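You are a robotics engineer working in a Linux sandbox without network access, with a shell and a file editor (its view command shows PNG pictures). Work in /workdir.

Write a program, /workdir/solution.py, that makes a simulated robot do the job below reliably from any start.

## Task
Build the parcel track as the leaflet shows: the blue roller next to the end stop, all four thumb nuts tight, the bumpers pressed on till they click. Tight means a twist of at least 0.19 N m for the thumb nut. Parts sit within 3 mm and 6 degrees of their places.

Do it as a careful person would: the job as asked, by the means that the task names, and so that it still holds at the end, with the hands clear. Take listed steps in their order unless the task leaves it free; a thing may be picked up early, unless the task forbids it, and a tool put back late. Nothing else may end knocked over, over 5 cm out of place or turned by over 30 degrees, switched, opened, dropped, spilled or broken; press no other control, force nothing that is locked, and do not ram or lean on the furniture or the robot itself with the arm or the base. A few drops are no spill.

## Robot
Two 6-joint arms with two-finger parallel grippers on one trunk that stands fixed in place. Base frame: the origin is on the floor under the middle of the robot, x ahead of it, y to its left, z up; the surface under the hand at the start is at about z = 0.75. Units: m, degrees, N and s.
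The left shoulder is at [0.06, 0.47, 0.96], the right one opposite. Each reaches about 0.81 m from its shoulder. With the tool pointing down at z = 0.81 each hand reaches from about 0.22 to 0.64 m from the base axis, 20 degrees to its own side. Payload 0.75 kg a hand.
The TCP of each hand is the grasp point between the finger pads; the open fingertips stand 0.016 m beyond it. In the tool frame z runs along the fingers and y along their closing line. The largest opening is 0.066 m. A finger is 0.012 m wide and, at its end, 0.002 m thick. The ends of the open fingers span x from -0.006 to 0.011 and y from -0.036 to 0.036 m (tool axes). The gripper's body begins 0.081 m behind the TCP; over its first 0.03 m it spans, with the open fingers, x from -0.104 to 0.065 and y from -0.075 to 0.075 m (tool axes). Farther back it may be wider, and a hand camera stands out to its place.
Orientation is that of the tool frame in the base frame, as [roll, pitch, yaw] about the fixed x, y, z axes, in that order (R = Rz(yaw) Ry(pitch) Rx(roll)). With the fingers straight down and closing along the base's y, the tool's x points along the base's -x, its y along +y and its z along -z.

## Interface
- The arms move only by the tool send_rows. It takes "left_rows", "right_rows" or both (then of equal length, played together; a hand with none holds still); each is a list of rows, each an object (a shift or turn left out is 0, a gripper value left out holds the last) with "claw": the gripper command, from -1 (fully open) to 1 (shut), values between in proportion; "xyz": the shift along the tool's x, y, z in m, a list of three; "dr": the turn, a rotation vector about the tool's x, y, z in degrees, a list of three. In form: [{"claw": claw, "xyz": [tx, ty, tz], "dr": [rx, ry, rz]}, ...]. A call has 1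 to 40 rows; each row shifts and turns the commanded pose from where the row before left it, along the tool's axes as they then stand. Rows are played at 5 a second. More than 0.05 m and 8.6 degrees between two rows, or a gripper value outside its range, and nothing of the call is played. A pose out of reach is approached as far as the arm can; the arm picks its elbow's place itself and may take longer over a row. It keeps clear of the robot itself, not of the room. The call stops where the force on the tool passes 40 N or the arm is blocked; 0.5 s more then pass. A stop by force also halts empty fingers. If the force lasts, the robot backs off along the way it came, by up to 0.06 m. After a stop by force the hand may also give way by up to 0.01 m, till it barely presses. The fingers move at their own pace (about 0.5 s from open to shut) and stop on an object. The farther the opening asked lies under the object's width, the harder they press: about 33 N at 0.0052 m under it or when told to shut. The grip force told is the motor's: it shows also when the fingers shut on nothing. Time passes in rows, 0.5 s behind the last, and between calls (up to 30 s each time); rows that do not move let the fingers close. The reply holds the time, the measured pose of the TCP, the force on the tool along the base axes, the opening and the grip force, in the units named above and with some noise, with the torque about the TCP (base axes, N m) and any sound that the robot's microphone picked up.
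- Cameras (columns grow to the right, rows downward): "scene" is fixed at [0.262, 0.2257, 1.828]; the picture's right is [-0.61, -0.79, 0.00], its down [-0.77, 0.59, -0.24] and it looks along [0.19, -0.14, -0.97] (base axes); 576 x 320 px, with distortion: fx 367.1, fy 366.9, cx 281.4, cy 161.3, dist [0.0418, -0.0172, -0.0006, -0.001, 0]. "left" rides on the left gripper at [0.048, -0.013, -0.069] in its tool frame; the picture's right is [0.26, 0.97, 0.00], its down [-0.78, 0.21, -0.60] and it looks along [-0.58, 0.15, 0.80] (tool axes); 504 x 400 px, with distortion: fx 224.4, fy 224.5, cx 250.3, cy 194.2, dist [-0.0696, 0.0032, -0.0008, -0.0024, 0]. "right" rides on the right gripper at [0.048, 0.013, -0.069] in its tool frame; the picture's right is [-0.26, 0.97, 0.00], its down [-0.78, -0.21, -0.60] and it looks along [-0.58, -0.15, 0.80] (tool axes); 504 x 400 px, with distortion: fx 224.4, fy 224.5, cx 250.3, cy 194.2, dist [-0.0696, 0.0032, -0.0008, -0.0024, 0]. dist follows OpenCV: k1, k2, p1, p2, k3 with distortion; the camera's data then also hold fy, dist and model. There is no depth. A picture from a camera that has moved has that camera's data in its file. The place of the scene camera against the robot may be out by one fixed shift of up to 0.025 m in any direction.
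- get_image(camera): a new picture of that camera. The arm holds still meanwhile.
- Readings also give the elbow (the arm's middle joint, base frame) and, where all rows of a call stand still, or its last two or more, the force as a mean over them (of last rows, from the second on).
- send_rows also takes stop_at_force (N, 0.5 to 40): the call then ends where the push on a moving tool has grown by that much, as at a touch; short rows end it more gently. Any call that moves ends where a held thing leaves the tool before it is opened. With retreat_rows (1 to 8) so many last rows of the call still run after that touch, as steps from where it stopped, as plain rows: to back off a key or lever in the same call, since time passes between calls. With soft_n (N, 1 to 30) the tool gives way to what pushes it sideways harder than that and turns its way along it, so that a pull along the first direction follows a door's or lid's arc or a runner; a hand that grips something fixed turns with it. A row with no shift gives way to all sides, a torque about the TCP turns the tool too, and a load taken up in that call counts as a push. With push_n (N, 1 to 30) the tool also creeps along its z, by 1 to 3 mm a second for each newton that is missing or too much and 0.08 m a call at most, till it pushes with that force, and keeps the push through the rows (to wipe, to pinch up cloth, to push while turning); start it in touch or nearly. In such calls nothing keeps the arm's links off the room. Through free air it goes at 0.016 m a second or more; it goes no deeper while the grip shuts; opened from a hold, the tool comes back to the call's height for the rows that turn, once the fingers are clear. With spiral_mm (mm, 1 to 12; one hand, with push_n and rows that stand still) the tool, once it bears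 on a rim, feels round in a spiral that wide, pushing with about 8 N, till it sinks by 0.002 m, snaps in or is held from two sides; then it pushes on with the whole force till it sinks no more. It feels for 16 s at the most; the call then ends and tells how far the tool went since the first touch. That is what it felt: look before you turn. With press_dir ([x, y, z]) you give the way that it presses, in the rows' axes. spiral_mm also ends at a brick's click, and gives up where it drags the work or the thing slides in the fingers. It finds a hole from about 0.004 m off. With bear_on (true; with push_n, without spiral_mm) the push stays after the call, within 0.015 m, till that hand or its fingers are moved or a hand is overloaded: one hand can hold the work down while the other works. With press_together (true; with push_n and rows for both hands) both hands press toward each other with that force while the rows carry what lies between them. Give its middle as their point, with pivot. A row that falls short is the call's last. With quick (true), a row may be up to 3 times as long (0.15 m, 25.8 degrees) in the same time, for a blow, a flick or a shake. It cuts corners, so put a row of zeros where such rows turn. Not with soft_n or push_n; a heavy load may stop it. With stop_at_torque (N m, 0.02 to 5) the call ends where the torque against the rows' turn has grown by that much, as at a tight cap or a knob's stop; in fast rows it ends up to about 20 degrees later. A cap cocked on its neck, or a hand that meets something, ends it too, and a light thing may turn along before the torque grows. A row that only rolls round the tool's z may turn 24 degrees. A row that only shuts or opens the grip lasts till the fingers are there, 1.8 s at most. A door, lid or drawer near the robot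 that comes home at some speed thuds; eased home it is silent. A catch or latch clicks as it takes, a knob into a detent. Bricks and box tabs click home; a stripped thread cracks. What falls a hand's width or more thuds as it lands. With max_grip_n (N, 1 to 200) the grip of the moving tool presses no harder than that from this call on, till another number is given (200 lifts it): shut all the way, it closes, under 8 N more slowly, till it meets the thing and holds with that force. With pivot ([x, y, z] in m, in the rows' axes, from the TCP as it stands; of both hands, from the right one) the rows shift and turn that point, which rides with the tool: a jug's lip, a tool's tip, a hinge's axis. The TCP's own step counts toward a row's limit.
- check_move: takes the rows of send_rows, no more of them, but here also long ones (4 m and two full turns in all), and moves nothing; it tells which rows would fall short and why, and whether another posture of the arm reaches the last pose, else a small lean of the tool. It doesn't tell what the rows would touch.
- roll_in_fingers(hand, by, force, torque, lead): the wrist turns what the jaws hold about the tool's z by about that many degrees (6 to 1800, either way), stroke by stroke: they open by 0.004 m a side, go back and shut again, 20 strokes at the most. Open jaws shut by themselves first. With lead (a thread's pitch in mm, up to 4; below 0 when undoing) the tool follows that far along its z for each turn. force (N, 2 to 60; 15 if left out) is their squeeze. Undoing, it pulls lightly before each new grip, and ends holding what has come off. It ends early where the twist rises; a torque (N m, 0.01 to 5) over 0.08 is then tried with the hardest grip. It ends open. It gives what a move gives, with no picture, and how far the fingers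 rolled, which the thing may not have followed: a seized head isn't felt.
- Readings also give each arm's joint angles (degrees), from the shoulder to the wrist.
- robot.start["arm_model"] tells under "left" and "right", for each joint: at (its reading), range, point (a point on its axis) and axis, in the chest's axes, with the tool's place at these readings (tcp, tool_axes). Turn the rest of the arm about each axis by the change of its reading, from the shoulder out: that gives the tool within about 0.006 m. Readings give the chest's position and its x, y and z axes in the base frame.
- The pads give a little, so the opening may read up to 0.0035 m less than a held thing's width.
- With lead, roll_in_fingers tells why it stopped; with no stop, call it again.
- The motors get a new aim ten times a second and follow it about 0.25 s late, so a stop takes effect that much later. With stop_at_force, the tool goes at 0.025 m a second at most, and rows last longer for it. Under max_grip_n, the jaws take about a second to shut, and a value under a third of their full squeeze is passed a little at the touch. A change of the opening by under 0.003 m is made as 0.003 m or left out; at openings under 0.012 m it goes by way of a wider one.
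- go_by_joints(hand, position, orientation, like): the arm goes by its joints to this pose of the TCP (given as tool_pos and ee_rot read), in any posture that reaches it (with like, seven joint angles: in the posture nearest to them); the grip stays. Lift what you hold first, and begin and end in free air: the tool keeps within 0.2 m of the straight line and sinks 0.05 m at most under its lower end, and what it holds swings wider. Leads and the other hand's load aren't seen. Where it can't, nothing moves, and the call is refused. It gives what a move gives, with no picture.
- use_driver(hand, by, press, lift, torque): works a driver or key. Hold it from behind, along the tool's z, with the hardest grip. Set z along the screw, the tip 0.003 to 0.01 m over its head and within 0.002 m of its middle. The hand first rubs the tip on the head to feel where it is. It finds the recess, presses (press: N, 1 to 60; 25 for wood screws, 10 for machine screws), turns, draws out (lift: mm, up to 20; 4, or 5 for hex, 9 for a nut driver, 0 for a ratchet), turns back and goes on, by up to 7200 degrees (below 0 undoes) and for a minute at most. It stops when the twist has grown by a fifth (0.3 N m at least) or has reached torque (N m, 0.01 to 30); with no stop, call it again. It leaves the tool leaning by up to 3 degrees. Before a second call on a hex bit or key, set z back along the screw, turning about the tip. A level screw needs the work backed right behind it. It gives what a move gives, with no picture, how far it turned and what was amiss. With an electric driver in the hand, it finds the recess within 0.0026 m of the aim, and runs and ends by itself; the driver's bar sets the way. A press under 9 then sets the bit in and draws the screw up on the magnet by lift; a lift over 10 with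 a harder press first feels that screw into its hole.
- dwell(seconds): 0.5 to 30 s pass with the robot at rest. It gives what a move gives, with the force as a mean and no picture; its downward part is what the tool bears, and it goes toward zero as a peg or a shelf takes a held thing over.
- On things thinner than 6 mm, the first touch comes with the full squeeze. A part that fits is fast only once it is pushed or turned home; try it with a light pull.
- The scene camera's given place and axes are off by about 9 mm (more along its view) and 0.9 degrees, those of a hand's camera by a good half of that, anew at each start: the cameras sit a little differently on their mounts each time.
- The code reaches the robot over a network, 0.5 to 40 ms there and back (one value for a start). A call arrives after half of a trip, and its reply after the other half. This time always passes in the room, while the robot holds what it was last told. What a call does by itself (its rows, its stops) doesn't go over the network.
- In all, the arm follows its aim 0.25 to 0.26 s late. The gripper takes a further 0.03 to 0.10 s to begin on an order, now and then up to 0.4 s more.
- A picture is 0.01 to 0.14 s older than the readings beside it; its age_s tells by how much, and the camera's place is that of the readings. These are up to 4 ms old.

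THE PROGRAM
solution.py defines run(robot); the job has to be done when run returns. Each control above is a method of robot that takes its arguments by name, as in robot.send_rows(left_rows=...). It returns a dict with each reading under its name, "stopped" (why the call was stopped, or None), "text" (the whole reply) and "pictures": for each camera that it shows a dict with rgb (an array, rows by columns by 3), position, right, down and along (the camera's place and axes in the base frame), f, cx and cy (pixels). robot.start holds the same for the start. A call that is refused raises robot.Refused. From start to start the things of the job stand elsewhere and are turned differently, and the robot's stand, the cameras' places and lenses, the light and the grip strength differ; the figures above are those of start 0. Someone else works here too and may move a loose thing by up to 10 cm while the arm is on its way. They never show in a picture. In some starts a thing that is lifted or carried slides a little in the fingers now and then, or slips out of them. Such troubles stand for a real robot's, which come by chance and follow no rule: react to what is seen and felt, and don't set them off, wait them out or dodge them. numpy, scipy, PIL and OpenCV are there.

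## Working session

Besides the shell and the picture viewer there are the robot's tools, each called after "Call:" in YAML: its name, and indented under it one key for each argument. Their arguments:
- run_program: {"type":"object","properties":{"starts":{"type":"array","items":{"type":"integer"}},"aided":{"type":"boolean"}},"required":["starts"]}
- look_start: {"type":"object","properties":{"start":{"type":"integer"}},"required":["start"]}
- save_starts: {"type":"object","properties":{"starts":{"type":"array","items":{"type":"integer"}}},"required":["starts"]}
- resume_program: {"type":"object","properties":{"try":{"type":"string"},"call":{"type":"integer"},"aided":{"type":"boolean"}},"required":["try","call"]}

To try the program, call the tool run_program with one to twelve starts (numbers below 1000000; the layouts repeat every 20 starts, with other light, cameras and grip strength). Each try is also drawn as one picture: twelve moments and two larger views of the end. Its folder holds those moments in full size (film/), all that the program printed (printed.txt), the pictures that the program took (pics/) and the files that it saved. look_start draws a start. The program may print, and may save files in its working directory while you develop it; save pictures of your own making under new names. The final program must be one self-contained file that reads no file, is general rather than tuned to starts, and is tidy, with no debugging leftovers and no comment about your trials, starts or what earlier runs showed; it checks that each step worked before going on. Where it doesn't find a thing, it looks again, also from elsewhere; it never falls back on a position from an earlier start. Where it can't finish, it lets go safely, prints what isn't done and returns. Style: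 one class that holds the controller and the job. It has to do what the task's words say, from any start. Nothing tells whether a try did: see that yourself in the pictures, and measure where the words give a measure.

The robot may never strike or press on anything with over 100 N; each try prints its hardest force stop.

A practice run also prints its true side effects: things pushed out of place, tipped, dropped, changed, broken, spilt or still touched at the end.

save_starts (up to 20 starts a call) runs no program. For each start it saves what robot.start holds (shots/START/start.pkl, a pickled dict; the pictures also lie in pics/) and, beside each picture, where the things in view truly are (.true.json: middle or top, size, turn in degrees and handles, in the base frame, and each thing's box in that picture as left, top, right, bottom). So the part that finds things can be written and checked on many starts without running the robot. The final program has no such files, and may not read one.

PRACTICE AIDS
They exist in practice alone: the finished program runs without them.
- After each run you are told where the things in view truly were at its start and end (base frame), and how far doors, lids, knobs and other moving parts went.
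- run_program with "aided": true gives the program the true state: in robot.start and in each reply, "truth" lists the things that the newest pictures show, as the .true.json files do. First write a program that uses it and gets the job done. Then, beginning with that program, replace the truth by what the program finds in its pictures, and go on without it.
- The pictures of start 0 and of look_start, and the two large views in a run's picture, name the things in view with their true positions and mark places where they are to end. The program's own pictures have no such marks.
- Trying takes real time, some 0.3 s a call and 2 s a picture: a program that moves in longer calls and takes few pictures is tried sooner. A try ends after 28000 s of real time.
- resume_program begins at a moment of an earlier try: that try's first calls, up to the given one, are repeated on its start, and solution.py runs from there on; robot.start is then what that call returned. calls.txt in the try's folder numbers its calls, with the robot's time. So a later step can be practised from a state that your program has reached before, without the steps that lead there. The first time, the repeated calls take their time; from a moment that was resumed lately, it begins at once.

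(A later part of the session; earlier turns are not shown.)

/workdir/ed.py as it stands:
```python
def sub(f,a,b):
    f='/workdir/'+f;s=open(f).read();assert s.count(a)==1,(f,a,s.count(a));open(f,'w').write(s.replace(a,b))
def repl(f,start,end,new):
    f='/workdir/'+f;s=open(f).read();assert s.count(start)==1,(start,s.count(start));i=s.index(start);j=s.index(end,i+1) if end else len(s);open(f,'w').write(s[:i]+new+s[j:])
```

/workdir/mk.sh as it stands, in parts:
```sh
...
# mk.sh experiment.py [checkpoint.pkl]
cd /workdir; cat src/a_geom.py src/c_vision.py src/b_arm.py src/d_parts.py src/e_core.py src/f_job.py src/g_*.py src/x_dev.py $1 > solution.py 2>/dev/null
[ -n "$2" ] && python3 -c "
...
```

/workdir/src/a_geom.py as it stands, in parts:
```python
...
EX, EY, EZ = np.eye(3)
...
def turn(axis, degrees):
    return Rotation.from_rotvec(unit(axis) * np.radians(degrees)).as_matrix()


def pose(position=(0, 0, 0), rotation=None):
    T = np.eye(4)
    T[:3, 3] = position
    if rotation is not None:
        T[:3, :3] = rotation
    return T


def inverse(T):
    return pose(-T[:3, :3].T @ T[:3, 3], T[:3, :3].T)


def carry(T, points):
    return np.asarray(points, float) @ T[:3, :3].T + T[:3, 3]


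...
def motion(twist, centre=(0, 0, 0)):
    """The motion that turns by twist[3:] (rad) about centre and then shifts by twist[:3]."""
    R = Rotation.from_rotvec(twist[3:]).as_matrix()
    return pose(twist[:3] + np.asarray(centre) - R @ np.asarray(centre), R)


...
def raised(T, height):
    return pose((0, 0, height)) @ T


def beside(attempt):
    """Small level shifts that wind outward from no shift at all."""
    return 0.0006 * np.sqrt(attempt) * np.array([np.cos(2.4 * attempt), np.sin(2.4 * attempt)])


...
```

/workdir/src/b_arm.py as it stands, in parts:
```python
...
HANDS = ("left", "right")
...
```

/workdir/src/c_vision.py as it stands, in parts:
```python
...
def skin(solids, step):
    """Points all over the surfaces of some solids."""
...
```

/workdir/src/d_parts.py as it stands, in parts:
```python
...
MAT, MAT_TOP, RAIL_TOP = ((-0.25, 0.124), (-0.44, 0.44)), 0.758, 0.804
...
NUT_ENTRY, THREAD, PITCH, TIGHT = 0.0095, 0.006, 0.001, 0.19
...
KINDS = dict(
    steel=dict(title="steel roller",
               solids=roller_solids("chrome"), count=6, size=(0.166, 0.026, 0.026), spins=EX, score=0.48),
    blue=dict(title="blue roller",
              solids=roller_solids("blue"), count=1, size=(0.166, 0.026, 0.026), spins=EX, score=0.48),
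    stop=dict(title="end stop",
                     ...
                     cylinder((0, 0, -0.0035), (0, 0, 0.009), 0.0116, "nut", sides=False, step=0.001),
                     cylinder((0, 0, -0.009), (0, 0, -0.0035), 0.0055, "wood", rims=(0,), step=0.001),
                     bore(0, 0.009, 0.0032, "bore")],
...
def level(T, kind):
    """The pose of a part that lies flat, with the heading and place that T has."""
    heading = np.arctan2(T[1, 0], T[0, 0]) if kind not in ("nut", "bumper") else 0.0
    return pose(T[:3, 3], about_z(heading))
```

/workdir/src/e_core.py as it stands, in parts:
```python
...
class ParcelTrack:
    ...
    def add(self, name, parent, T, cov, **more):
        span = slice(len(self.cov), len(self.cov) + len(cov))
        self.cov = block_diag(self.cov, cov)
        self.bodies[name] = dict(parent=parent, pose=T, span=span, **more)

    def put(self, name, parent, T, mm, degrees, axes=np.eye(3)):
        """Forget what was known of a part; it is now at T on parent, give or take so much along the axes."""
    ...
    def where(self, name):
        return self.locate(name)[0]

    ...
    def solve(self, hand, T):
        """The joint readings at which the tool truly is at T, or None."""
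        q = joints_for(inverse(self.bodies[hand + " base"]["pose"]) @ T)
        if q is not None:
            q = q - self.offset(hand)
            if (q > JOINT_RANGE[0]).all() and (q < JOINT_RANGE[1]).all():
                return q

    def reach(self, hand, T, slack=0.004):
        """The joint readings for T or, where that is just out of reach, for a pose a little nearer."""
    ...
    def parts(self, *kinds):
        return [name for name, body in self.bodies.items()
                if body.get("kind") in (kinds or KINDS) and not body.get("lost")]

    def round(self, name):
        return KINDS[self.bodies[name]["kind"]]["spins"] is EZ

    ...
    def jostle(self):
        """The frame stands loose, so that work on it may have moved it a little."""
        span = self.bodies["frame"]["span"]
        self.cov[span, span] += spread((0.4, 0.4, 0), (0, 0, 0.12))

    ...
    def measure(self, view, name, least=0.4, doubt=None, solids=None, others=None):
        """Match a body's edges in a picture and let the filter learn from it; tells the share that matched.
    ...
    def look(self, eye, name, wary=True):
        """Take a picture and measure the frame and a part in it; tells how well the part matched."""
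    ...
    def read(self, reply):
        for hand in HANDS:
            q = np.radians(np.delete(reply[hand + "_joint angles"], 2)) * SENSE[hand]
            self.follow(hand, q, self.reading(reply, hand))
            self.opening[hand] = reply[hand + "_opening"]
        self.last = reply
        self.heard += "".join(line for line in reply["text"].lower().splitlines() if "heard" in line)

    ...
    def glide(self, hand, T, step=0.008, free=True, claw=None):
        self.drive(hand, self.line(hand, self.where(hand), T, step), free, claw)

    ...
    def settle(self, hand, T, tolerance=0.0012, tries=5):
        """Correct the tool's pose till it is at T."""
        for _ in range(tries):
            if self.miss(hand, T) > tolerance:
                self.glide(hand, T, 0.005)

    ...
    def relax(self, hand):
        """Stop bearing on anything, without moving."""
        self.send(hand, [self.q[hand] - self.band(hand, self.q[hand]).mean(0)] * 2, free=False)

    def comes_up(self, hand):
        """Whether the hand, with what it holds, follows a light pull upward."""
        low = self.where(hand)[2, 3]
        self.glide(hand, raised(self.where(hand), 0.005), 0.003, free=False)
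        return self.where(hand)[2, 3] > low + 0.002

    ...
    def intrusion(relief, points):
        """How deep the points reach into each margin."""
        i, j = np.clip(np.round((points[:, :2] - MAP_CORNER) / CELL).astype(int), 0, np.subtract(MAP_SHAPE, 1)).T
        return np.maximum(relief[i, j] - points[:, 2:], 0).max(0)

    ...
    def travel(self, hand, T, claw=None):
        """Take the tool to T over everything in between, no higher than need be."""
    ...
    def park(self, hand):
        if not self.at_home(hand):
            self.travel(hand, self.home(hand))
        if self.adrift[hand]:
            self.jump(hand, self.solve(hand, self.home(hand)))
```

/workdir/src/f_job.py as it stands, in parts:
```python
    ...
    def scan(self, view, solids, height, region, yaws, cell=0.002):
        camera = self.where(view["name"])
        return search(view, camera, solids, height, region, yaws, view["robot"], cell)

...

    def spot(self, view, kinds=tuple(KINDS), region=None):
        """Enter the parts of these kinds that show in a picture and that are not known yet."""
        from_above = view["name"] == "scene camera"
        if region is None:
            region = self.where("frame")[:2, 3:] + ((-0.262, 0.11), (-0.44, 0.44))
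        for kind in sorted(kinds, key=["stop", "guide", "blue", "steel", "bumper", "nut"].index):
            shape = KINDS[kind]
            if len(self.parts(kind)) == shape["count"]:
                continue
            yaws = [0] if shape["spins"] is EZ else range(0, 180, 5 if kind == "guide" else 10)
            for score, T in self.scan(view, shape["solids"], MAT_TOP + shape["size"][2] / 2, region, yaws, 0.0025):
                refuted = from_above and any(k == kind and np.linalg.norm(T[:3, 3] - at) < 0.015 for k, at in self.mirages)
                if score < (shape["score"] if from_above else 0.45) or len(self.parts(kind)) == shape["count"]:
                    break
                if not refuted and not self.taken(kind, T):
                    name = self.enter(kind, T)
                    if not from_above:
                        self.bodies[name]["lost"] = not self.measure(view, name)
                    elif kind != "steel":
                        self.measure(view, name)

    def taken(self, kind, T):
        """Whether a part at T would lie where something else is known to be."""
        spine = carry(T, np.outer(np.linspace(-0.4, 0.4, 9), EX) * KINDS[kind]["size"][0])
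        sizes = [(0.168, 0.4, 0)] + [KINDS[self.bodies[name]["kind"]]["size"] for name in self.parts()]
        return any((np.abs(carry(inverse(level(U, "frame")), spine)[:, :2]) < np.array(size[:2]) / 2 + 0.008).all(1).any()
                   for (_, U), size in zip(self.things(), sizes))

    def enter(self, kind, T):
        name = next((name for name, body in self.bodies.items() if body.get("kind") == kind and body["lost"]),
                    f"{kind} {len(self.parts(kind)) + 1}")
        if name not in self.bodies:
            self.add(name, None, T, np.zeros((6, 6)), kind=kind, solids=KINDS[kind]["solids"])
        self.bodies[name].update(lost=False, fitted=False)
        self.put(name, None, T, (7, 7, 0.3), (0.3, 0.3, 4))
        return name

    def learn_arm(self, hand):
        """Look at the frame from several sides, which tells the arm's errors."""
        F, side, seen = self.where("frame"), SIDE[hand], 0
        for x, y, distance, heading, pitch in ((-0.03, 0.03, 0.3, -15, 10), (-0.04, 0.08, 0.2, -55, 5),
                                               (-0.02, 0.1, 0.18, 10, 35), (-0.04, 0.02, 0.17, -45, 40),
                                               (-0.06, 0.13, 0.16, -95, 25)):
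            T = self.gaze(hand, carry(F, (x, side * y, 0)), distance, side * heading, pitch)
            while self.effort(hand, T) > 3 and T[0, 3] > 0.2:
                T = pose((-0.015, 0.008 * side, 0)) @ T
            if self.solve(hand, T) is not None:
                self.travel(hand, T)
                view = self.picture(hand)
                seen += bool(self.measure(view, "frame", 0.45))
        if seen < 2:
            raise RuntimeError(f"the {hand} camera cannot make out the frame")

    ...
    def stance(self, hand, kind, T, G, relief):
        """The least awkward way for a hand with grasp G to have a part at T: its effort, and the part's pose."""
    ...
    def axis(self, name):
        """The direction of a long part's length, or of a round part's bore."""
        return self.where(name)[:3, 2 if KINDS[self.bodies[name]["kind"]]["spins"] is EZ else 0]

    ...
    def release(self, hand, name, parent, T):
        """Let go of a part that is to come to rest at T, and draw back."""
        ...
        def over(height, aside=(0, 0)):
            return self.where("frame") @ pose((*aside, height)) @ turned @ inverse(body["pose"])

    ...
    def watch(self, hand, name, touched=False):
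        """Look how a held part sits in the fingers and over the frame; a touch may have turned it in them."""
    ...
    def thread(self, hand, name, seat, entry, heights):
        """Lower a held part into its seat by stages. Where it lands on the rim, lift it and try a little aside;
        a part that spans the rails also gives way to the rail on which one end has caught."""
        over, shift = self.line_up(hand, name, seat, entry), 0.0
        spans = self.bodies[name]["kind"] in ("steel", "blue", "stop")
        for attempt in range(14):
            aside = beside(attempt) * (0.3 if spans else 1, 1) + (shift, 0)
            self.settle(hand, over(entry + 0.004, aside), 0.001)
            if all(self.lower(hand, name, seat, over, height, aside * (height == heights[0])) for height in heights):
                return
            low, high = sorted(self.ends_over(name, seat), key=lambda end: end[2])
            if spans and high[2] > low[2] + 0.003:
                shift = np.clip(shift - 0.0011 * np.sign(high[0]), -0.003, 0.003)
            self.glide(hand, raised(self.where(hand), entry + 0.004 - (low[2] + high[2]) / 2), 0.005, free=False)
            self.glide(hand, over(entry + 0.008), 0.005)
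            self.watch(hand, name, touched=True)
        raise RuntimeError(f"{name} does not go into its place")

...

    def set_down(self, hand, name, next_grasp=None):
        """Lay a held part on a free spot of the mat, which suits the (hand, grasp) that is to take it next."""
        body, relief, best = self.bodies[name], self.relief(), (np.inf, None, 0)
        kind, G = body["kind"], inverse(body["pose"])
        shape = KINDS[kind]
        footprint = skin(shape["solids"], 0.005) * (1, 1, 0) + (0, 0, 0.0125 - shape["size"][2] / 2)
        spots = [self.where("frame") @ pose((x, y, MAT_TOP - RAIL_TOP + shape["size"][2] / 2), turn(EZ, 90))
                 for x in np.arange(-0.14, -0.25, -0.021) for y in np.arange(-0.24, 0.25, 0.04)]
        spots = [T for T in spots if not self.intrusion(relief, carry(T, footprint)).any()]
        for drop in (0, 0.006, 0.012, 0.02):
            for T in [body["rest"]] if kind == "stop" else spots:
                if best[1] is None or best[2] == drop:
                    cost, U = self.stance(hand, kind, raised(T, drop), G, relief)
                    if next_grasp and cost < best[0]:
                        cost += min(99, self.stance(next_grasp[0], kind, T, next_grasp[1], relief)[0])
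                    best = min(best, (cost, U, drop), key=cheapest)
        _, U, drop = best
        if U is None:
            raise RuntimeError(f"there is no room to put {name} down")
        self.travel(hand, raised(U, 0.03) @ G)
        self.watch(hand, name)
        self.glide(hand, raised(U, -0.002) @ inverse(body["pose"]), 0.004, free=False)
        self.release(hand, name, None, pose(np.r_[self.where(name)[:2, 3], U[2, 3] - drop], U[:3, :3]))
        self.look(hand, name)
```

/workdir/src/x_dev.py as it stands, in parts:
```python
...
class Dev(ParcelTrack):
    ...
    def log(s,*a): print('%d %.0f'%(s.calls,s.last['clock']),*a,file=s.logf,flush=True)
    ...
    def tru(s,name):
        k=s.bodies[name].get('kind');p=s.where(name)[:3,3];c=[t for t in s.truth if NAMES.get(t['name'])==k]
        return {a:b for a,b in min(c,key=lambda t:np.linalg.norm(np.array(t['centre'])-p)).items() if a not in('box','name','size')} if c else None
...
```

```bash
cd /workdir && cat src/g_nuts.py src/g_zflow.py src/x_dev.py e12.py e14.py
```

```text
    # ------------------------------------------------------------ nuts and bumpers

    def take(self, hand, name, G):
        """Pick up a small part with grasp G. Where it lies badly for that, move it to a better spot first."""
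        kind = self.bodies[name]["kind"]
        cost, U = self.stance(hand, kind, self.lying(name), G, self.relief([name]))
        if cost > 5:
            plans = {mover: self.plan(mover, name, [self.lying(name)]) for mover in HANDS}
            mover = min(HANDS, key=lambda h: plans[h][0])
            if plans[mover][1] is None:
                raise RuntimeError(f"neither hand can get at {name}")
            self.park(other(mover))
            self.pick(mover, name, *plans[mover][1:])
            self.set_down(mover, name, (hand, G))
            cost, U = self.stance(hand, kind, self.lying(name), G, self.relief([name]))
        if U is None:
            raise RuntimeError(f"the {hand} hand cannot get at {name}")
        self.park(other(hand))
        self.pick(hand, name, G, U)

    def arc(self, hand, centre, G, relief):
        """The best clockwise stroke that grasp G can make about an upright axis: its cost, its first and last
        heading, and those of its easiest stretch."""
        headings, best = np.arange(0, -720, -2.5), (np.inf, 0, 0)
        costs = [min(1e6, self.effort(hand, pose(centre, turn(EZ, a)) @ G, relief, self.room("nut")))
                 for a in headings[:144]]
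        sums = np.cumsum(np.r_[0, costs, costs])

        def means(steps):
            return (sums[steps + 1:] - sums[:-steps - 1]) / (steps + 1)

        for steps in range(5, 61):
            first = means(steps)[:144].argmin()
            if means(steps)[first] < 1e3:
                best = min(best, (60 / steps + means(steps)[first] / 4, first, steps))
        cost, first, steps = best
        fewer = min(steps, 18)
        easy = first + means(fewer)[first:first + steps - fewer + 1].argmin()
        return cost, headings[[first, first + steps]], headings[[easy, easy + fewer]]

    def spanner(self, name, seat):
        """The hand and the grasp that turn a nut on its stud best."""
        centre, relief = carry(self.where("frame"), seat[:3, 3]), self.relief([name])
        cost, hand, G = min(((cost / 3 + self.arc(hand, centre, G, relief)[0], hand, G)
                             for hand in HANDS for cost, G in self.grasps("nut")), key=cheapest)
        if not np.isfinite(cost):
            raise RuntimeError(f"neither hand can turn {name} on its stud")
        return hand, G

    def heading(self, hand, G, near):
        """The heading, as near to a given one as whole turns allow, that the hand gives a nut held with grasp G."""
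        R = self.where(hand)[:3, :3] @ G[:3, :3].T
        return near + (np.degrees(np.arctan2(R[1, 0], R[0, 0])) - near + 180) % 360 - 180

    def swing(self, hand, centre, G, last, free=True, opening=None):
        """Take the tool round an upright axis to a heading, once the fingers have an opening.
        Tells how far it went clockwise."""
        first = self.heading(hand, G, last)
        path = [self.solve(hand, pose(centre, turn(EZ, heading)) @ G)
                for heading in np.linspace(first, last, int(abs(last - first) / 7.9) + 2)[1:]]
        path = [q for q in path if q is not None]
        if not path:
            raise RuntimeError(f"the {hand} arm cannot make the stroke")
        if opening is None:
            self.drive(hand, path, free)
        else:
            self.drive(hand, path, free, claw_for(opening), pause=2)
        return first - self.heading(hand, G, last)

    def twist(self, hand):
        """The clockwise twist about the upright that the hand exerts, joint friction included."""
        return self.last[hand + "_torque"][2]

    def start_nut(self, hand, name, seat):
        """Set a held nut on its stud and turn it till a light pull shows that the thread has taken."""
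        body = self.bodies[name]
        centre = carry(self.where("frame"), seat[:3, 3])
        cost, _, (first, last) = self.arc(hand, centre + THREAD * EZ, inverse(body["pose"]), self.relief())
        if not np.isfinite(cost):
            raise RuntimeError(f"{name} sits badly in the fingers")
        over = self.line_up(hand, name, seat, NUT_ENTRY, pose(centre, turn(EZ, first)))
        for attempt in range(12):
            G = inverse(body["pose"])
            axis = (over(THREAD, beside(attempt)) @ body["pose"])[:3, 3]
            self.settle(hand, over(NUT_ENTRY + 0.004, beside(attempt)))
            self.glide(hand, over(THREAD - 0.003, beside(attempt)), 0.003, free=False)
            body.update(turned=self.swing(hand, axis - 0.003 * EZ, G, last, free=False), running=None)
            if not self.comes_up(hand) and self.holds(hand, name):
                self.relax(hand)
                self.jaws(hand, self.room("nut"))
                self.held[hand] = None
                return self.put(name, "frame", self.where("frame") @ raised(seat, THREAD), (0.3, 0.3, 0.5), 0.3)
            self.glide(hand, raised(self.where(hand), 0.007), 0.004)
            self.swing(hand, axis + (NUT_ENTRY + 0.005 - THREAD) * EZ, G, first)
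            self.watch(hand, name, touched=True)
        raise RuntimeError(f"{name} does not take on its stud")

    def screw(self, hand, name, seat, G):
        """Turn a started nut down stroke by stroke, till the twist has grown well beyond what is asked for.

        The last strokes are made in short steps, whose twists are held against that of the freely running nut."""
        body, beyond = self.bodies[name], 0
        _, wide, easy = self.arc(hand, carry(self.where("frame"), seat[:3, 3]), G, self.relief([name]))
        for stroke in range(250):
            left = 360 * THREAD / PITCH - body["turned"]
            body["pose"] = raised(seat, max(0, PITCH * left / 360))
            if beyond > 0.12 or left < -900:
                break
            probing = left < (70 if body["running"] is not None else 600)
            first, last = easy if probing else wide
            self.swing(hand, self.where(name)[:3, 3], G, first, opening=self.room("nut"))
            if stroke % (1 + int(200 / (wide[0] - wide[1]))) == 0:
                self.jostle()
                self.look(hand)
            centre, twists = self.where(name)[:3, 3], []
            self.settle(hand, pose(centre, turn(EZ, first)) @ G, 0.0015, 2)
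            steps = max(3, int(np.ceil((first - last) / 7.5)))
            for heading in np.linspace(first, last, steps + 1)[1:] if probing else [max(last, first - left + 55)]:
                body["turned"] += self.swing(hand, centre, G, heading, free=False, opening=None if twists else 0)
                if not self.holds(hand, name):
                    raise RuntimeError(f"{name} is not between the fingers")
                twists.append(self.twist(hand))
                if probing and body["running"] is not None:
                    beyond += max(0, twists[-1] - body["running"] - TIGHT)
                if beyond > 0.12:
                    break
            if probing and body["running"] is None:
                body["running"] = np.percentile(twists, 75)
        self.jaws(hand, self.room("nut"))
        self.glide(hand, raised(self.where(hand), 0.03), 0.006)
        if beyond <= 0.12:
            raise RuntimeError(f"{name} does not get tight")

    def fit_nut(self, name, seat):
        hand, G = self.spanner(name, seat)
        if self.bodies[name]["parent"] == "frame":
            heading = self.arc(hand, carry(self.where("frame"), seat[:3, 3]), G, self.relief([name]))[2][0]
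            self.seize(hand, name, G, pose(self.where(name)[:3, 3], turn(EZ, heading)))
        else:
            self.take(hand, name, G)
            self.start_nut(hand, name, seat)
        self.screw(hand, name, seat, G)
        self.confirm(hand, name, seat)

    def fit_bumper(self, name, seat):
        goal = self.where("frame") @ seat
        plans = {hand: self.plan(hand, name, [goal]) for hand in HANDS}
        hand = min(HANDS, key=lambda h: plans[h][0])
        _, G, U = plans[hand]
        if G is None:
            raise RuntimeError(f"neither hand can bring {name} to its peg")
        if self.bodies[name]["parent"] == "frame":
            self.seize(hand, name, G, pose(self.where(name)[:3, 3], U[:3, :3]))
            self.attach(hand, name)
        else:
            self.take(hand, name, G)
            self.heard = ""
            self.thread(hand, name, seat, PEG_TOP, [PEG_TOP - 0.0035])
        for newtons in (10, 16, 21, 25, 28, 31, 33, 35, 35, None):
            if "snap" in self.heard or "click" in self.heard:
                break
            if newtons is None:
                raise RuntimeError(f"{name} does not click")
            self.press(hand, newtons)
        self.release(hand, name, "frame", self.where("frame") @ seat)
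        self.confirm(hand, name, seat)

    # ------------------------------------------------------------ the job

    def fit_long(self, name, seat):
        """Put a roller, the end stop or a guide into its seat; a guide slides down its studs by itself."""
        kind = self.bodies[name]["kind"]
        entry = dict(stop=STOP_DEPTH, guide=STUD_TOP).get(kind, ROLLER_ENTRY)
        drop = 0 if kind != "guide" else 0.014 if seat[0, 3] > 0 else 0.004
        hand = self.fetch(name, self.where("frame") @ raised(seat, drop))
        heights = [entry - drop - 0.004, 0.0035]
        self.thread(hand, name, raised(seat, drop), entry - drop, heights[heights[0] < 0.006:])
        self.release(hand, name, "frame", self.where("frame") @ seat)
        self.confirm(hand, name, seat)
        self.park(other(hand))

    def steps(self):
        """The kinds of parts with their seats, in the leaflet's order."""
        slots = [pose((0, y, -0.008)) for y in SLOT_Y]
        if not self.parts("steel"):
            self.seek("steel")
        roller = self.parts("steel")[0]
        near = sum(self.plan("left", roller, [self.where("frame") @ slot])[0] < 3.5 for slot in slots[:6])
        return ([("steel", slot) for slot in slots[:near][::-1] + slots[near:6]]
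                + [("blue", slots[6]), ("stop", pose((0, STOP_Y, 0.031 - STOP_DEPTH)))]
                + [("guide", pose((x, 0, 0.007), turn(EZ, 90))) for x in (RAIL_X, -RAIL_X)]
                + [("nut", pose((x, y, 0.023))) for y in (-STUD_Y, STUD_Y) for x in (RAIL_X, -RAIL_X)]
                + [("bumper", pose((x, PEG_Y, 0.011))) for x in (RAIL_X, -RAIL_X)])

    def loose(self, *kinds):
        return [name for name in self.parts(*kinds) if not self.bodies[name]["fitted"]]

    def fit(self, kind, seat, attempt):
        """One try at filling a seat; a part that was left unfinished on the frame comes first."""
        for hand in HANDS:
            if self.adrift[hand]:
                self.park(hand)
        if not self.loose(kind):
            self.seek(kind)
        middle = carry(self.where("frame"), (RAIL_X if kind == "guide" else -0.15, 0, 0))
        names = sorted(self.loose(kind), key=lambda name: np.linalg.norm(self.where(name)[:3, 3] - middle))
        name = next((name for name in names if self.bodies[name]["parent"]), names[attempt % len(names)])
        dict(nut=self.fit_nut, bumper=self.fit_bumper).get(kind, self.fit_long)(name, seat)
        self.jostle()

    def accomplish(self, kind, seat):
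        for attempt in range(7):
            try:
                if attempt:
                    self.let_go()
                    self.survey()
                return self.fit(kind, seat, attempt)
            except (RuntimeError, self.robot.Refused) as trouble:
                reason = str(trouble)
        raise RuntimeError(reason)

    def let_go(self):
        """Put down what the hands hold, or leave it where it sticks, and take them out of the way."""
        for hand in sorted(HANDS, key=lambda h: self.held[h] is not None):
            name = self.held[hand]
            self.relax(hand)
            if not name or not self.holds(hand, name):
                if name:
                    self.held[hand], self.bodies[name]["lost"] = None, True
                self.jaws(hand, self.opening[hand] + 0.01)
                if self.where(hand)[2, 3] < RAIL_TOP + 0.08:
                    self.glide(hand, raised(self.where(hand), 0.035), 0.006)
            elif self.bodies[name]["kind"] in ("nut", "bumper") and not self.comes_up(hand):
                self.release(hand, name, "frame", pose(self.where(name)[:3, 3]))
            else:
                self.glide(hand, raised(self.where(hand), 0.035), 0.006)
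                self.set_down(hand, name)
            self.park(hand)

    def survey(self):
        """Find the frame and the parts on the mat anew, from above."""
        for hand in HANDS:
            self.park(hand)
        for name in self.loose():
            self.bodies[name]["lost"] = self.bodies[name]["parent"] is None
        view = self.picture("scene")
        if not self.measure(view, "frame", 0.3, SHOVE):
            self.find_frame()
        self.spot(view)

    def seek(self, kind):
        """Look for a missing part from above, and then all over the mat with the hand cameras."""
        self.survey()
        for x, y in itertools.product((-0.18, 0), (-0.33, 0.33, -0.11, 0.11)):
            if not self.loose(kind):
                hand, target = HANDS[y < 0], carry(self.where("frame"), (x, y, MAT_TOP - RAIL_TOP))
                self.park(other(hand))
                self.face(hand, target, 0.24)
                self.spot(self.picture(hand), [kind], np.add.outer(target[:2], (-0.13, 0.13)))
        if not self.loose(kind):
            raise RuntimeError(f"no {kind} is to be found")

    def build(self):
        try:
            self.prepare()
            for kind, seat in self.steps():
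                self.accomplish(kind, seat)
        except (RuntimeError, self.robot.Refused) as trouble:
            print(f"Stopped: {trouble}.")
        try:
            self.let_go()
        except (RuntimeError, self.robot.Refused) as trouble:
            print(f"The hands are not clear: {trouble}.")
        for kind, shape in KINDS.items():
            missing = shape["count"] - len(self.parts(kind)) + len(self.loose(kind))
            if missing:
                print(f"Not fitted: {missing} x {shape['title']}.")
import pickle,time
np.set_printoptions(precision=4,suppress=True,linewidth=170)
NAMES={'steel roller':'steel','brake roller':'blue','side guide':'guide','thumb nut':'nut','entry bumper':'bumper','end stop':'stop'}
STD='clock,tool_pos,ee_rot,contact_force,torque,opening,gripper_force,joint angles,elbow,chest position,chest axes,truth,mean force,right joints allow a turn about the tool\'s z of,left joints allow a turn about the tool\'s z of,'.split(',')
def mmdeg(d): return '[%s|%s]'%(' '.join('%.1f'%(x*1e3) for x in d[:3]),' '.join('%.1f'%np.degrees(x) for x in d[3:]))
class Dev(ParcelTrack):
    def __init__(s,robot,state=None):
        s.n=0;s.truth=[];s.moves=[];s.sends=[];s.logf=open('log.txt','w');s.calls=0
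        class R:
            start=robot.start;Refused=robot.Refused
            def __getattr__(_,k):
                def f(**kw):
                    r=getattr(robot,k)(**kw);s.calls+=1;s.truth=r.get('truth',s.truth)
                    if k=='get_image': s.raw=r['pictures'][kw['camera']]
                    else:
                        ex=[l for l in r['text'].split('\n') if l.split(':')[0].replace('left_','').replace('right_','') not in STD]
                        if ex or r['stopped']: s.log('  TEXT',k,ex,r['stopped'])
                    return r
                return f
        if state: s.adrift=dict.fromkeys(HANDS,False);s.frame_seen=False;s.__dict__.update(state);s.robot=R();s.moves=[];s.sends=[]
        else: super().__init__(R())
    def checkpoint(s,tag):
        d={k:v for k,v in s.__dict__.items() if k not in('robot','logf','moves','sends','raw')};d['last']={k:v for k,v in s.last.items() if k!='pictures'}
        pickle.dump(d,open('ck_%s.pkl'%tag,'wb'));s.log('CHECKPOINT',tag)
    def believe(s,hand,aim):
        if hand in s.aim: s.log('  BELIEVE',hand,np.round(np.degrees(aim-s.aim[hand]),1))
        super().believe(hand,aim)
    def log(s,*a): print('%d %.0f'%(s.calls,s.last['clock']),*a,file=s.logf,flush=True)
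    def picture(s,eye):
        v=super().picture(eye);s.n+=1;v['n']=s.n
        im=(255*(v['rgb']/np.percentile(v['rgb'],99)).clip(0,1)**.7).astype(np.uint8)[:,:,::-1]
        v['im']=cv2.resize(im,None,fx=2,fy=2,interpolation=cv2.INTER_CUBIC);s.flush(v)
        pickle.dump(dict(raw=s.raw,eye=eye,truth=s.truth,state={k:getattr(s,k) for k in('q','opening','held','mount','aim')},cov=s.cov.astype(np.float32),bodies={k:{a:b for a,b in d.items() if a!='solids'} for k,d in s.bodies.items()}),open('v%03d.pkl'%s.n,'wb'))
        return v
    def flush(s,v): cv2.imwrite('v%03d.jpg'%v['n'],v['im'] if v['name'][0]=='s' else v['im'][::-1,::-1])
    def err(s,name):
        k=s.bodies[name].get('kind');p=s.where(name)[:3,3]
        c=[np.array(t['centre']) for t in s.truth if NAMES.get(t['name'])==k]
        return np.round((p-min(c,key=lambda c:np.linalg.norm(c-p)))*1e3,1) if c else ''
    def tru(s,name):
        k=s.bodies[name].get('kind');p=s.where(name)[:3,3];c=[t for t in s.truth if NAMES.get(t['name'])==k]
        return {a:b for a,b in min(c,key=lambda t:np.linalg.norm(np.array(t['centre'])-p)).items() if a not in('box','name','size')} if c else None
    def measure(s,v,name,*a,**k):
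        t=time.process_time();r=super().measure(v,name,*a,**k);f=v['fit']
        s.log('  v%03d'%v['n'],v['name'][0],name,'ok' if r else 'NO','%.2f'%f['share'],f['count'],mmdeg(f['twist']),'far %.1f'%f.get('far',0),'SHIFTED' if v['shifted'] else '',s.err(name) if 'kind' in s.bodies[name] else '','%.1fs'%(time.process_time()-t))
        for p,g in zip(f.get('pixels',[]),f.get('good',[])): cv2.circle(v['im'],tuple(np.round(((p+.5)*2-.5)*16).astype(int)),18,((0,255,0) if name=='frame' else (255,255,0)) if g else (0,0,255),-1,cv2.LINE_AA,4)
        s.flush(v);return r
    def drive(s,hand,path,free=True,claw=None,pause=0):
        q0=s.q[hand];way=s.lead(hand,path)[1];super().drive(hand,path,free,claw,pause)
        s.moves.append((hand,q0,path[-1],s.aim[hand],s.q[hand],way,len(path),free,s.held[hand],s.last[hand+'_contact_force']))
        s.log('    drive',hand[0],len(path),mmdeg(difference(s.where(hand),s.tool_at(hand,path[-1]))),np.round(np.degrees(s.q[hand]-path[-1]),2),way.astype(int),'F',s.last[hand+'_contact_force'])
    def send(s,hand,aims,claws=None,free=True):
        q0=s.q[hand];a0=s.aim[hand];super().send(hand,aims,claws,free)
        s.sends.append(dict(hand=hand,q0=q0,a0=a0,aims=aims,q=s.q[hand],F=s.last[hand+'_contact_force'],T=s.last[hand+'_torque'],t=s.last['clock'],call=s.calls,held=s.held[hand],op=s.opening[hand]))
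    def fit(s,kind,seat,attempt):
        if not attempt: s.k=getattr(s,'k',0)+1
        s.log('STEP',s.k,kind,seat[:3,3],attempt)
        try: super().fit(kind,seat,attempt)
        except RuntimeError as e:
            import traceback;s.log('FAIL',s.k,kind,e,[f.name for f in traceback.extract_tb(e.__traceback__) if f.name not in('f','fit')]);s.fails=getattr(s,'fails',0)+1
            if s.fails>7: raise SystemError('too many')
            raise
        s.checkpoint('%02d'%s.k)
    def let_go(s):
        try: super().let_go()
        except RuntimeError as e:
            import traceback;s.log('FAIL','let_go',e,[f.name for f in traceback.extract_tb(e.__traceback__) if f.name not in('f','fit')]);raise
    def twist(s,hand):
        r=super().twist(hand);n=[n for n in s.parts('nut') if 'turned' in s.bodies[n] and np.linalg.norm(s.where(n)[:3,3]-s.where(hand)[:3,3])<.04]
        s.log('    tw %.2f'%r,'turned %.0f'%s.bodies[n[0]]['turned'] if n else '',s.last[hand+'_torque'],s.last[hand+'_contact_force'],s.opening[hand]);return r
    def look(s,eye,name,wary=True):
        r=super().look(eye,name,wary)
        if not name:
            for n in s.parts('nut'):
                if np.linalg.norm(s.where(n)[:3,3]-s.where(eye)[:3,3])<.04: s.log('    NUT',s.tru(n),s.bodies[n].get('turned'))
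        return r
    def dump(s):
        pickle.dump(s.sends,open('sends.pkl','wb'))
        pickle.dump(s.moves,open('moves.pkl','wb'))
        for h in HANDS: s.log(h,'offset',np.round(np.degrees(s.bodies[h]['offset']),2),'base',mmdeg(difference(s.where(h+' base'),shoulder(h))),'mount',mmdeg(difference(s.bodies[h+' camera']['pose'],s.mount[h])))
        if 'frame' in s.bodies: s.log('frame',mmdeg(difference(s.where('frame'),np.eye(4))))
def traced(n):
    def f(s,*a,**k):
        s.log('>',n,*[x for x in a if isinstance(x,(str,float,int))]);r=getattr(ParcelTrack,n)(s,*a,**k)
        if n=='plan' and r[1] is not None: s.log('  plan %.1f'%r[0],'grasp',np.round(r[1][:3,3]*1e3),'tool z',np.round((r[2]@r[1])[:3,2],2),'q',np.round(np.degrees(s.solve(a[0],r[2]@r[1]))))
        if n in('jaws','press','relax'): s.log('    op',s.opening[a[0]],s.last[a[0]+'_gripper_force'],'F',s.last[a[0]+'_contact_force'],s.last[a[0]+'_torque'],'at',np.round(s.where(a[0])[:3,3],4))
        if n in('height_over','misfit'): s.log('    '+n+' %.1f'%(r*1e3))
        if n=='face': s.log('    face',a[0],*(('dist %.0f'%(1e3*np.linalg.norm(carry(r,s.mount[a[0]][:3,3])-a[1])),np.round(r[:3,:3]@LINE_OF_SIGHT,2),np.round(np.degrees(s.q[a[0]]))) if r is not None else ('NONE',)))
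        if n=='sits': s.log('    sits',r,np.round(1e3*(np.abs(carry(inverse(a[1])@inverse(s.where('frame'))@s.where(a[0]),s.ends(a[0])))-np.abs(s.ends(a[0]))).ravel(),1))
        if n=='spanner': s.log('  spanner',r[0],'lean %.1f'%np.degrees(np.arccos(-r[1][2,2])),r[1][:3,3],*s.arc(r[0],carry(s.where('frame'),a[1][:3,3]),r[1],s.relief([a[0]])))
        if n.startswith('fit_'): s.log('DONE',a[0],s.tru(a[0]))
        return r
    setattr(Dev,n,f)
for n in 'fetch grip find_fingers find_frame learn_arm spot plan pick insert thread line_up release jaws press relax park height_over travel hand_over fit_long fit_nut fit_bumper screw start_nut take spanner sits confirm face survey seek seize comes_up set_down'.split():
    if hasattr(ParcelTrack,n): traced(n)
def run(robot):
    import base64,zlib
    s=Dev(robot,pickle.loads(zlib.decompress(base64.b64decode(STATE))) if 'STATE' in globals() else None)
    try: experiment(s)
    except Exception:
        import traceback;print(traceback.format_exc().splitlines()[-1]);s.log(traceback.format_exc())
    s.dump()
def experiment(s):
    if not hasattr(s,'todo'): s.prepare();s.todo=s.steps();s.checkpoint('00')
    for kind,seat in s.todo[getattr(s,'k',0):]: s.accomplish(kind,seat)
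    for h in HANDS: s.park(h)
    s.picture('scene');print('all done')
def experiment(s):
    k=s.k
    for kind,seat in s.todo[k:k+4]: s.accomplish(kind,seat)
    print('done')
```

```bash
cd /workdir && cat ed.py && cp -r src src_bak5 && cat > p14.py <<'EOF'
from ed import *
N='src/g_nuts.py';J='src/f_job.py';Z='src/g_zflow.py';D='src/d_parts.py';C='src/e_core.py'
# screw
sub(N,'''        path = [self.solve(hand, pose(centre, turn(EZ, heading)) @ G)
                for heading in np.linspace(first, last, int(abs(last - first) / 7.9) + 2)[1:]]
        path = [q for q in path if q is not None]
        if not path:
            raise RuntimeError(f"the {hand} arm cannot make the stroke")
''','''        path = [self.reach(hand, pose(centre, turn(EZ, heading)) @ G, 0.006)
                for heading in np.linspace(first, last, int(abs(last - first) / 7.9) + 2)[1:]]
''')
sub(N,'''        The last strokes are made in short steps, whose twists are held against that of the freely running nut."""
        body, beyond = self.bodies[name], 0
''','''        The last strokes are made in short steps, whose twists are held against that of the freely running nut.
        Where the strokes drag the frame, the hand leans a little the other way."""
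        body, beyond, origin = self.bodies[name], 0, self.where(name)[:3, 3]
''')
sub(N,'''            body["pose"] = raised(seat, max(0, PITCH * left / 360))
''','''            self.put(name, "frame", self.where("frame") @ raised(seat, max(0, PITCH * left / 360)), (0.3, 0.3, 0.6), 0.3)
''')
sub(N,'''            if stroke % (1 + int(200 / (wide[0] - wide[1]))) == 0:
                self.jostle()
                self.look(hand)
            centre, twists = self.where(name)[:3, 3], []
            self.settle(hand, pose(centre, turn(EZ, first)) @ G, 0.0015, 2)
''','''            self.jostle()
            self.look(hand, name, wary=False)
            centre, twists = self.where(name)[:3, 3], []
            self.settle(hand, pose(centre, turn(EZ, first)) @ G, 0.0015, 2)
            centre = centre + np.clip(0.5 * (origin - centre), -0.002, 0.002) * (1, 1, 0)
''')
sub(N,'for stroke in range(250):','for _ in range(250):')
sub(D,'(0, 0, -0.0035), 0.0055, "wood"','(0, 0, -0.0035), 0.0065, "wood"')
# spot
repl(J,'    def spot(self','    def learn_arm','''    def spot(self, view, kinds=tuple(KINDS), region=None):
        """Enter the parts of these kinds that show in a picture and that are not known yet."""
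        from_above = view["name"] == "scene camera"
        xs, ys = self.where("bench")[:2, 3:] + ((-0.262, 0.11), MAT[1]) if region is None else region
        for kind in sorted(kinds, key=["stop", "guide", "blue", "steel", "bumper", "nut"].index):
            shape = KINDS[kind]
            if len(self.parts(kind)) == shape["count"]:
                continue
            yaws = [0] if shape["spins"] is EZ else range(0, 180, 5 if kind == "guide" else 10)
            cuts, height = np.linspace(*ys, 5 if kind == "stop" else 2), MAT_TOP + shape["size"][2] / 2
            hits = [hit for strip in zip(cuts, cuts[1:])
                    for hit in self.scan(view, shape["solids"], height, (xs, strip), yaws, 0.0025)]
            for score, T in sorted(hits, key=cheapest, reverse=True):
                if score < (shape["score"] if from_above else 0.45) or len(self.parts(kind)) == shape["count"]:
                    break
                refuted = any(k == kind and np.linalg.norm(T[:3, 3] - at) < 0.015 for k, at in self.mirages)
                if not (from_above and refuted) and not self.taken(kind, T):
                    name, least = self.enter(kind, T), 0.45 if from_above else 0.6
                    if kind != "steel" or not from_above:
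                        self.measure(view, name, least)
                        self.bodies[name]["lost"] = view["fit"]["share"] < least or self.taken(kind, self.where(name), name)

    def taken(self, kind, T, itself=None):
        """Whether a part at T would lie where something else is known to be."""
        spine = carry(T, np.outer(np.linspace(-0.4, 0.4, 9), EX) * KINDS[kind]["size"][0])
        for name in ["frame"] + [name for name in self.parts() if name != itself]:
            size = (0.168, 0.4) if name == "frame" else KINDS[self.bodies[name]["kind"]]["size"][:2]
            offsets = carry(inverse(level(self.where(name), "frame")), spine)[:, :2]
            if (np.abs(offsets) < np.array(size) / 2 + 0.006).all(1).any():
                return True
        return False

    def enter(self, kind, T):
        name = next((name for name, body in self.bodies.items() if body.get("kind") == kind and body["lost"]),
                    f"{kind} {len(self.parts(kind)) + 1}")
        if name not in self.bodies:
            self.add(name, None, T, np.zeros((6, 6)), kind=kind, solids=KINDS[kind]["solids"])
        self.bodies[name].update(lost=False, fitted=False)
        self.put(name, None, T, (4.5, 4.5, 0.3), (0.3, 0.3, 4))
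        return name

''')
# thread
sub(J,'''        spans = self.bodies[name]["kind"] in ("steel", "blue", "stop")
        for attempt in range(14):
''','''        body = self.bodies[name]
        spans, lie = body["kind"] in ("steel", "blue", "stop"), self.axis(name) @ self.where(hand)[:3, :3]
        for attempt in range(14):
''')
sub(J,'''            self.glide(hand, over(entry + 0.008), 0.005)
            self.watch(hand, name, touched=True)
''','''            if self.axis(name) @ self.where(hand)[:3, :3] @ lie < np.cos(np.radians(20)):
                raise RuntimeError(f"{name} has turned in the fingers")
            self.glide(hand, over(entry + 0.008), 0.005)
            self.watch(hand, name, touched=True)
''')
s=open(J).read();s=s[:s.index('    def set_down')]+'''    def free_spots(self, name, relief):
        """Where a part can be laid down: where it came from or, but for the end stop, on the mat before the frame."""
        body = self.bodies[name]
        shape, spots = KINDS[body["kind"]], [body["rest"]] if "rest" in body else []
        if body["kind"] == "stop":
            return spots
        half = shape["size"][2] / 2
        footprint = skin(shape["solids"], 0.005) * (1, 1, 0) + (0, 0, 0.0125 - half)
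        spots += [self.where("bench") @ pose((x, y, MAT_TOP - RAIL_TOP + half), turn(EZ, 90))
                  for x in np.arange(-0.131, -0.22, -0.021) for y in np.arange(-0.24, 0.25, 0.04)]
        return [T for T in spots if not self.intrusion(relief, carry(T, footprint)).any()]

    def set_down(self, hand, name, next_grasp=None):
        """Lay a held part on a free spot, which suits the (hand, grasp) that is to take it next. Where its grasp
        won't do for that, it falls the last millimetres, or lands on one end and swings level in the fingers."""
        body, relief, best = self.bodies[name], self.relief(), (np.inf, None, None)
        kind, spots = body["kind"], self.free_spots(name, relief)
        tilts = [] if self.round(name) else [(0.002, tilt) for tilt in (-12, 12, -24, 24, -36, 36)]
        for drop, tilt in [(0, 0), (0.006, 0), *tilts, (0.012, 0), (0.02, 0)]:
            swing = motion(np.r_[0, 0, 0, np.radians(tilt) * EY], (0, 0, 0.011))
            for T in spots:
                cost, U = self.stance(hand, kind, raised(T, drop), inverse(body["pose"]) @ swing, relief)
                if next_grasp and cost < best[0]:
                    cost += min(99, self.stance(next_grasp[0], kind, T, next_grasp[1], relief)[0])
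                best = min(best, (cost, U, T), key=cheapest)
            if best[1] is not None:
                break
        _, U, T = best
        if U is None:
            raise RuntimeError(f"there is no room to put {name} down")
        above = 0.03 + 0.7 * KINDS[kind]["size"][0] * np.sin(np.radians(abs(tilt)))
        self.travel(hand, raised(U, above) @ inverse(body["pose"]) @ swing)
        for attempt in range(8):
            self.watch(hand, name, touched=bool(attempt))
            low = pose((*3 * beside(attempt), -0.002)) @ U @ inverse(body["pose"]) @ swing
            self.settle(hand, raised(low, above), 0.002, 2)
            self.glide(hand, low, 0.004, free=False)
            if self.where(hand)[2, 3] < low[2, 3] + 0.007 or tilt or attempt == 7:
                break
            self.glide(hand, raised(low, above), 0.006)
        body["pose"] = inverse(swing) @ body["pose"]
        self.release(hand, name, None, pose(np.r_[self.where(name)[:2, 3], T[2, 3]], U[:3, :3]))
        self.look(hand, name)
'''
open(J,'w').write(s)
sub(Z,'''            name = self.held[hand]
            self.relax(hand)
''','''            name, low = self.held[hand], self.where(hand)[2, 3] < RAIL_TOP + 0.08
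            self.relax(hand)
''')
sub(Z,'''                if self.where(hand)[2, 3] < RAIL_TOP + 0.08:
                    self.glide(hand, raised(self.where(hand), 0.035), 0.006)
            elif self.bodies[name]["kind"] in ("nut", "bumper") and not self.comes_up(hand):
                self.release(hand, name, "frame", pose(self.where(name)[:3, 3]))
            else:
                self.glide(hand, raised(self.where(hand), 0.035), 0.006)
                self.set_down(hand, name)
            self.park(hand)
''','''            elif low and self.round(name) and not self.comes_up(hand):
                self.release(hand, name, "frame", pose(self.where(name)[:3, 3]))
                low = False
            if low:
                self.glide(hand, raised(self.where(hand), 0.035), 0.006)
            if self.held[hand]:
                self.set_down(hand, name)
            self.park(hand)
''')
sub(Z,'hand, target = HANDS[y < 0], carry(self.where("frame"), (x','hand, target = HANDS[y < 0], carry(self.where("bench"), (x')
sub('src/x_dev.py','''        if not name:
            for n in s.parts('nut'):
                if np.linalg.norm(s.where(n)[:3,3]-s.where(eye)[:3,3])<.04: s.log('    NUT',s.tru(n),s.bodies[n].get('turned'))
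''','''        if 'turned' in s.bodies[name] and s.bodies[name]['parent']=='frame': s.log('    NUT',s.tru(name),'%.0f'%s.bodies[name]['turned'],'at',np.round(s.where(name)[:3,3],4))
''')
EOF
python3 p14.py && ./mk.sh e12.py && cat fake.py | head -80
```

```text
def sub(f,a,b):
    f='/workdir/'+f;s=open(f).read();assert s.count(a)==1,(f,a,s.count(a));open(f,'w').write(s.replace(a,b))
def repl(f,start,end,new):
    f='/workdir/'+f;s=open(f).read();assert s.count(start)==1,(start,s.count(start));i=s.index(start);j=s.index(end,i+1) if end else len(s);open(f,'w').write(s[:i]+new+s[j:])
# offline smoke test: kinematic robot, start pictures
import pickle,os,sys
exec(open('/workdir/solution.py').read())
from dev2 import truth
class Fake:
    Refused=KeyboardInterrupt
    def __init__(s,n):
        s.start=pickle.load(open(f'/workdir/shots/{n}/start.pkl','rb'));s.d=dict(s.start);s.T={h:ParcelTrack.reading(s.start,h) for h in HANDS};s.t=0
    def rep(s):
        for h in HANDS:
            a=joints_for(inverse(shoulder(h))@s.T[h]);q=a+friction_band(a).mean(0);T=shoulder(h)@chain(q)[0]
            s.d[h+'_tool_pos']=T[:3,3];s.d[h+'_ee_rot']=Rotation.from_matrix(T[:3,:3]).as_euler('xyz',degrees=True);s.d[h+'_joint angles']=np.insert(np.degrees(q)*SENSE[h],2,0)
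        s.d['clock']=s.t;return dict(s.d)
    def go_by_joints(s,hand,position,orientation,like): s.T[hand]=pose(position,Rotation.from_euler('xyz',orientation,degrees=True).as_matrix());return s.rep()
    def send_rows(s,**k):
        for h in HANDS:
            for r in k.get(h+'_rows',[]):
                assert np.linalg.norm(r['xyz'])<.05 and np.linalg.norm(r['dr'])<8.6
                s.T[h]=s.T[h]@pose(r['xyz'],Rotation.from_rotvec(r['dr'],degrees=True).as_matrix());s.d[h+'_opening']=.033*(1-r['claw']);s.t+=.2
        s.t+=.5;return s.rep()
    def get_image(s,camera): return s.start
def setup(n,F=None):
    os.makedirs('/tmp/fk',exist_ok=True);os.chdir('/tmp/fk');s=Dev(Fake(n));th,F0=truth(n);F=F0 if F is None else np.r_[F,RAIL_TOP]
    for h in HANDS: s.jump(h,s.solve(h,s.home(h)))
    s.put('frame',None,pose(F),1,.1)
    for k,c,y in th: s.enter(k,pose(c+F-F0,turn(EZ,y+(0 if k=='guide' else 90))))
    return s
def stub(s):
    s.look=lambda *a,**k:setattr(s,'frame_seen',True) or 1;s.holds=lambda *a:True;s.prepare=lambda:None;s.height_over=lambda *a:0;s.picture=lambda e:None;s.checkpoint=lambda t:0
    g=s.glide
    def glide(h,T,*a,**k):
        if abs(T[2,3]-s.where(h)[2,3]-.005)>1e-9: g(h,T,*a,**k)
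    s.glide=glide
    def press(*a): s.heard+='click'
    s.press=press;s.confirm=lambda h,n,seat:s.bodies[n].update(fitted=True)
    s.twist=lambda h:.4*any(s.bodies[n].get('turned',0)>2170 and np.linalg.norm(s.where(n)[:3,3]-s.where(h)[:3,3])<.04 for n in s.parts('nut'))
if __name__=='__main__':
  for n in sys.argv[1:]:
    s=setup(int(n));stub(s);s.logf=open('/tmp/fk/log%s.txt'%n,'w');s.survey=s.let_go=lambda *a:1/0
    t=time.time()
    try: s.todo=s.steps();experiment(s)
    except Exception as e:
        import traceback;print(traceback.format_exc()[-900:] if not isinstance(e,ZeroDivisionError) else 'failed step %d'%s.k)
    print(n,'cpu %.0f'%(time.time()-t),'sim %.0f'%s.last['clock'],s.calls,flush=True)
```

```bash
cd /workdir && (python3 fake.py 0 2 & python3 fake.py 7 13; wait) 2>&1 | tail -20; cat t62.py; cat sm.py lg.sh mo.py
```

```text
failed step 6
0 cpu 9 sim 218 93
failed step 5
2 cpu 10 sim 218 96
all done
7 cpu 41 sim 1385 492
failed step 5
13 cpu 7 sim 184 80
from t57 import *
r='runs/024_start78'
for n in (104,105,106):
    d=pickle.load(open(r+'/v%03d.pkl'%n,'rb'));print(n,d['eye'],[t['centre'] for t in d['truth'] if 'guide' in t['name']])
f=sorted(glob.glob(r+'/v*.pkl'))[-1];s,v=load(f);print(f,s.held)
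name='guide 1';G=inverse(s.bodies[name]['pose']);print(G.round(3));relief=s.relief();shape=KINDS['guide']
footprint = skin(shape["solids"], 0.005) * (1, 1, 0) + (0, 0, 0.0125 - shape["size"][2] / 2)
for x in np.arange(-0.12, -0.25, -0.01):
    row=[]
    for y in np.arange(-0.24, 0.25, 0.04):
        T=s.where("frame") @ pose((x, y, MAT_TOP - RAIL_TOP + shape["size"][2] / 2), turn(EZ, 90))
        row.append('  X  ' if s.intrusion(relief, carry(T, footprint)).any() else '%5.1f'%s.stance('left','guide',raised(T,.006),G,relief)[0])
    print('%.3f'%x,*row)
#!/usr/bin/env python3
# compact summary of runs: sm.py 019 [start...]
import sys,glob,re
for d in sorted(glob.glob('/workdir/runs/%s_start*'%sys.argv[1])):
    st=d.split('start')[-1]
    if sys.argv[2:] and st not in sys.argv[2:]: continue
    L=open(d+'/log.txt').read().split('\n');out=[];cnt={};last=0
    for l in L:
        w=l.split()
        if len(w)<3 or not w[0].isdigit(): continue
        if w[2]=='DONE': out.append('%s%s+%d'%(w[3][:2],w[4],int(w[0])-last));last=int(w[0])
        elif w[2]=='CHECKPOINT' and w[3]=='00': last=int(w[0])
        elif w[2]=='FAIL': out.append('\n   FAIL@%s %s\n   '%(w[0],re.sub(r'stopped in row \d+ \(\w+ hand\): |; the commanded pose is now the measured one|\(the readings are from after the stop\)','',' '.join(w[3:]))[:170].replace("'","")))
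        elif w[2]=='TEXT':
            t=re.sub(r"'stops so far: [^']*',? ?",'',l.split('TEXT',1)[1]);t=re.sub(r'[-\d.]+','#',t)
            if '[]' in t and 'None' in t or 'snap' in t: continue
            t=re.sub(r'.*\(row #: (.*?);.*',r'\1',t);t=re.sub(r'.*hand\): ','',t)[:50];cnt.setdefault(t,[]).append(w[0])
        elif 'SHIFTED' in l: cnt.setdefault('shifted',[]).append(w[0]+w[4][:2])
    print('==',st,' '.join(out))
    for k,v in cnt.items(): print('    *',k.strip(),len(v),' '.join(v[:6]))
#!/bin/bash
# lg.sh run from to : compact log between call numbers
awk -v a=$2 -v b=$3 '$1+0>=a && $1+0<=b' runs/$1/log.txt | grep -vE "> (plan|travel|height_over|jaws|relax|park)" | sed -E 's/ \[[-0-9. ]+\] \[[-01 ]+\] F/ F/; s/ +/ /g; s/ [0-9.]+s$//' | cut -c1-${4:-150}
#!/usr/bin/env python3
# mo.py scale cols run_start:n,n,n ...
import sys,cv2,numpy as np
sc=float(sys.argv[1]);cols=int(sys.argv[2]);ims=[]
for a in sys.argv[3:]:
    d,ns=a.split(':');r,st=d.split('_')
    for n in ns.split(','):
        im=cv2.imread(f'/workdir/runs/{r}_start{st}/v{int(n):03d}.jpg');im=cv2.resize(im,(int(1008*sc),int(800*sc)) if im.shape[1]==1008 else (int(1008*sc),int(560*sc)),interpolation=cv2.INTER_AREA)
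        im=np.pad(im,((0,int(800*sc)-im.shape[0]),(0,0),(0,0)));cv2.putText(im,st+':'+n,(5,18),0,.6,(0,255,255),2);ims.append(im)
while len(ims)%cols: ims.append(ims[0]*0)
cv2.imwrite('/workdir/v/m.png',np.vstack([np.hstack(ims[i:i+cols]) for i in range(0,len(ims),cols)]))
```

```bash
cd /workdir && grep -h FAIL /tmp/fk/log0.txt /tmp/fk/log2.txt /tmp/fk/log13.txt; tail -12 /tmp/fk/log13.txt | cut -c1-200
```

```text
93 218 FAIL 6 steel neither hand can bring steel 5 to its place ['fit_long', 'fetch']
96 218 FAIL 5 steel neither hand can bring steel 3 to its place ['fit_long', 'fetch']
80 184 FAIL 5 steel neither hand can bring steel 3 to its place ['fit_long', 'fetch']
80 184 DONE steel 1 None
80 184 STEP 5 steel [ 0.     0.138 -0.008] 0
80 184 > fit_long steel 3
80 184 > fetch steel 3
80 184 > plan left steel 3
80 184 > plan right steel 3
80 184 > plan left steel 3
80 184 > plan right steel 3
80 184 > plan right steel 3
80 184 > plan left steel 3
80 184   plan 1.0 grasp [-25.   0.   9.] tool z [ 0.34 -0.07 -0.94] q [-29.  46.  71.   9.  44. -36.]
80 184 FAIL 5 steel neither hand can bring steel 3 to its place ['fit_long', 'fetch']
```

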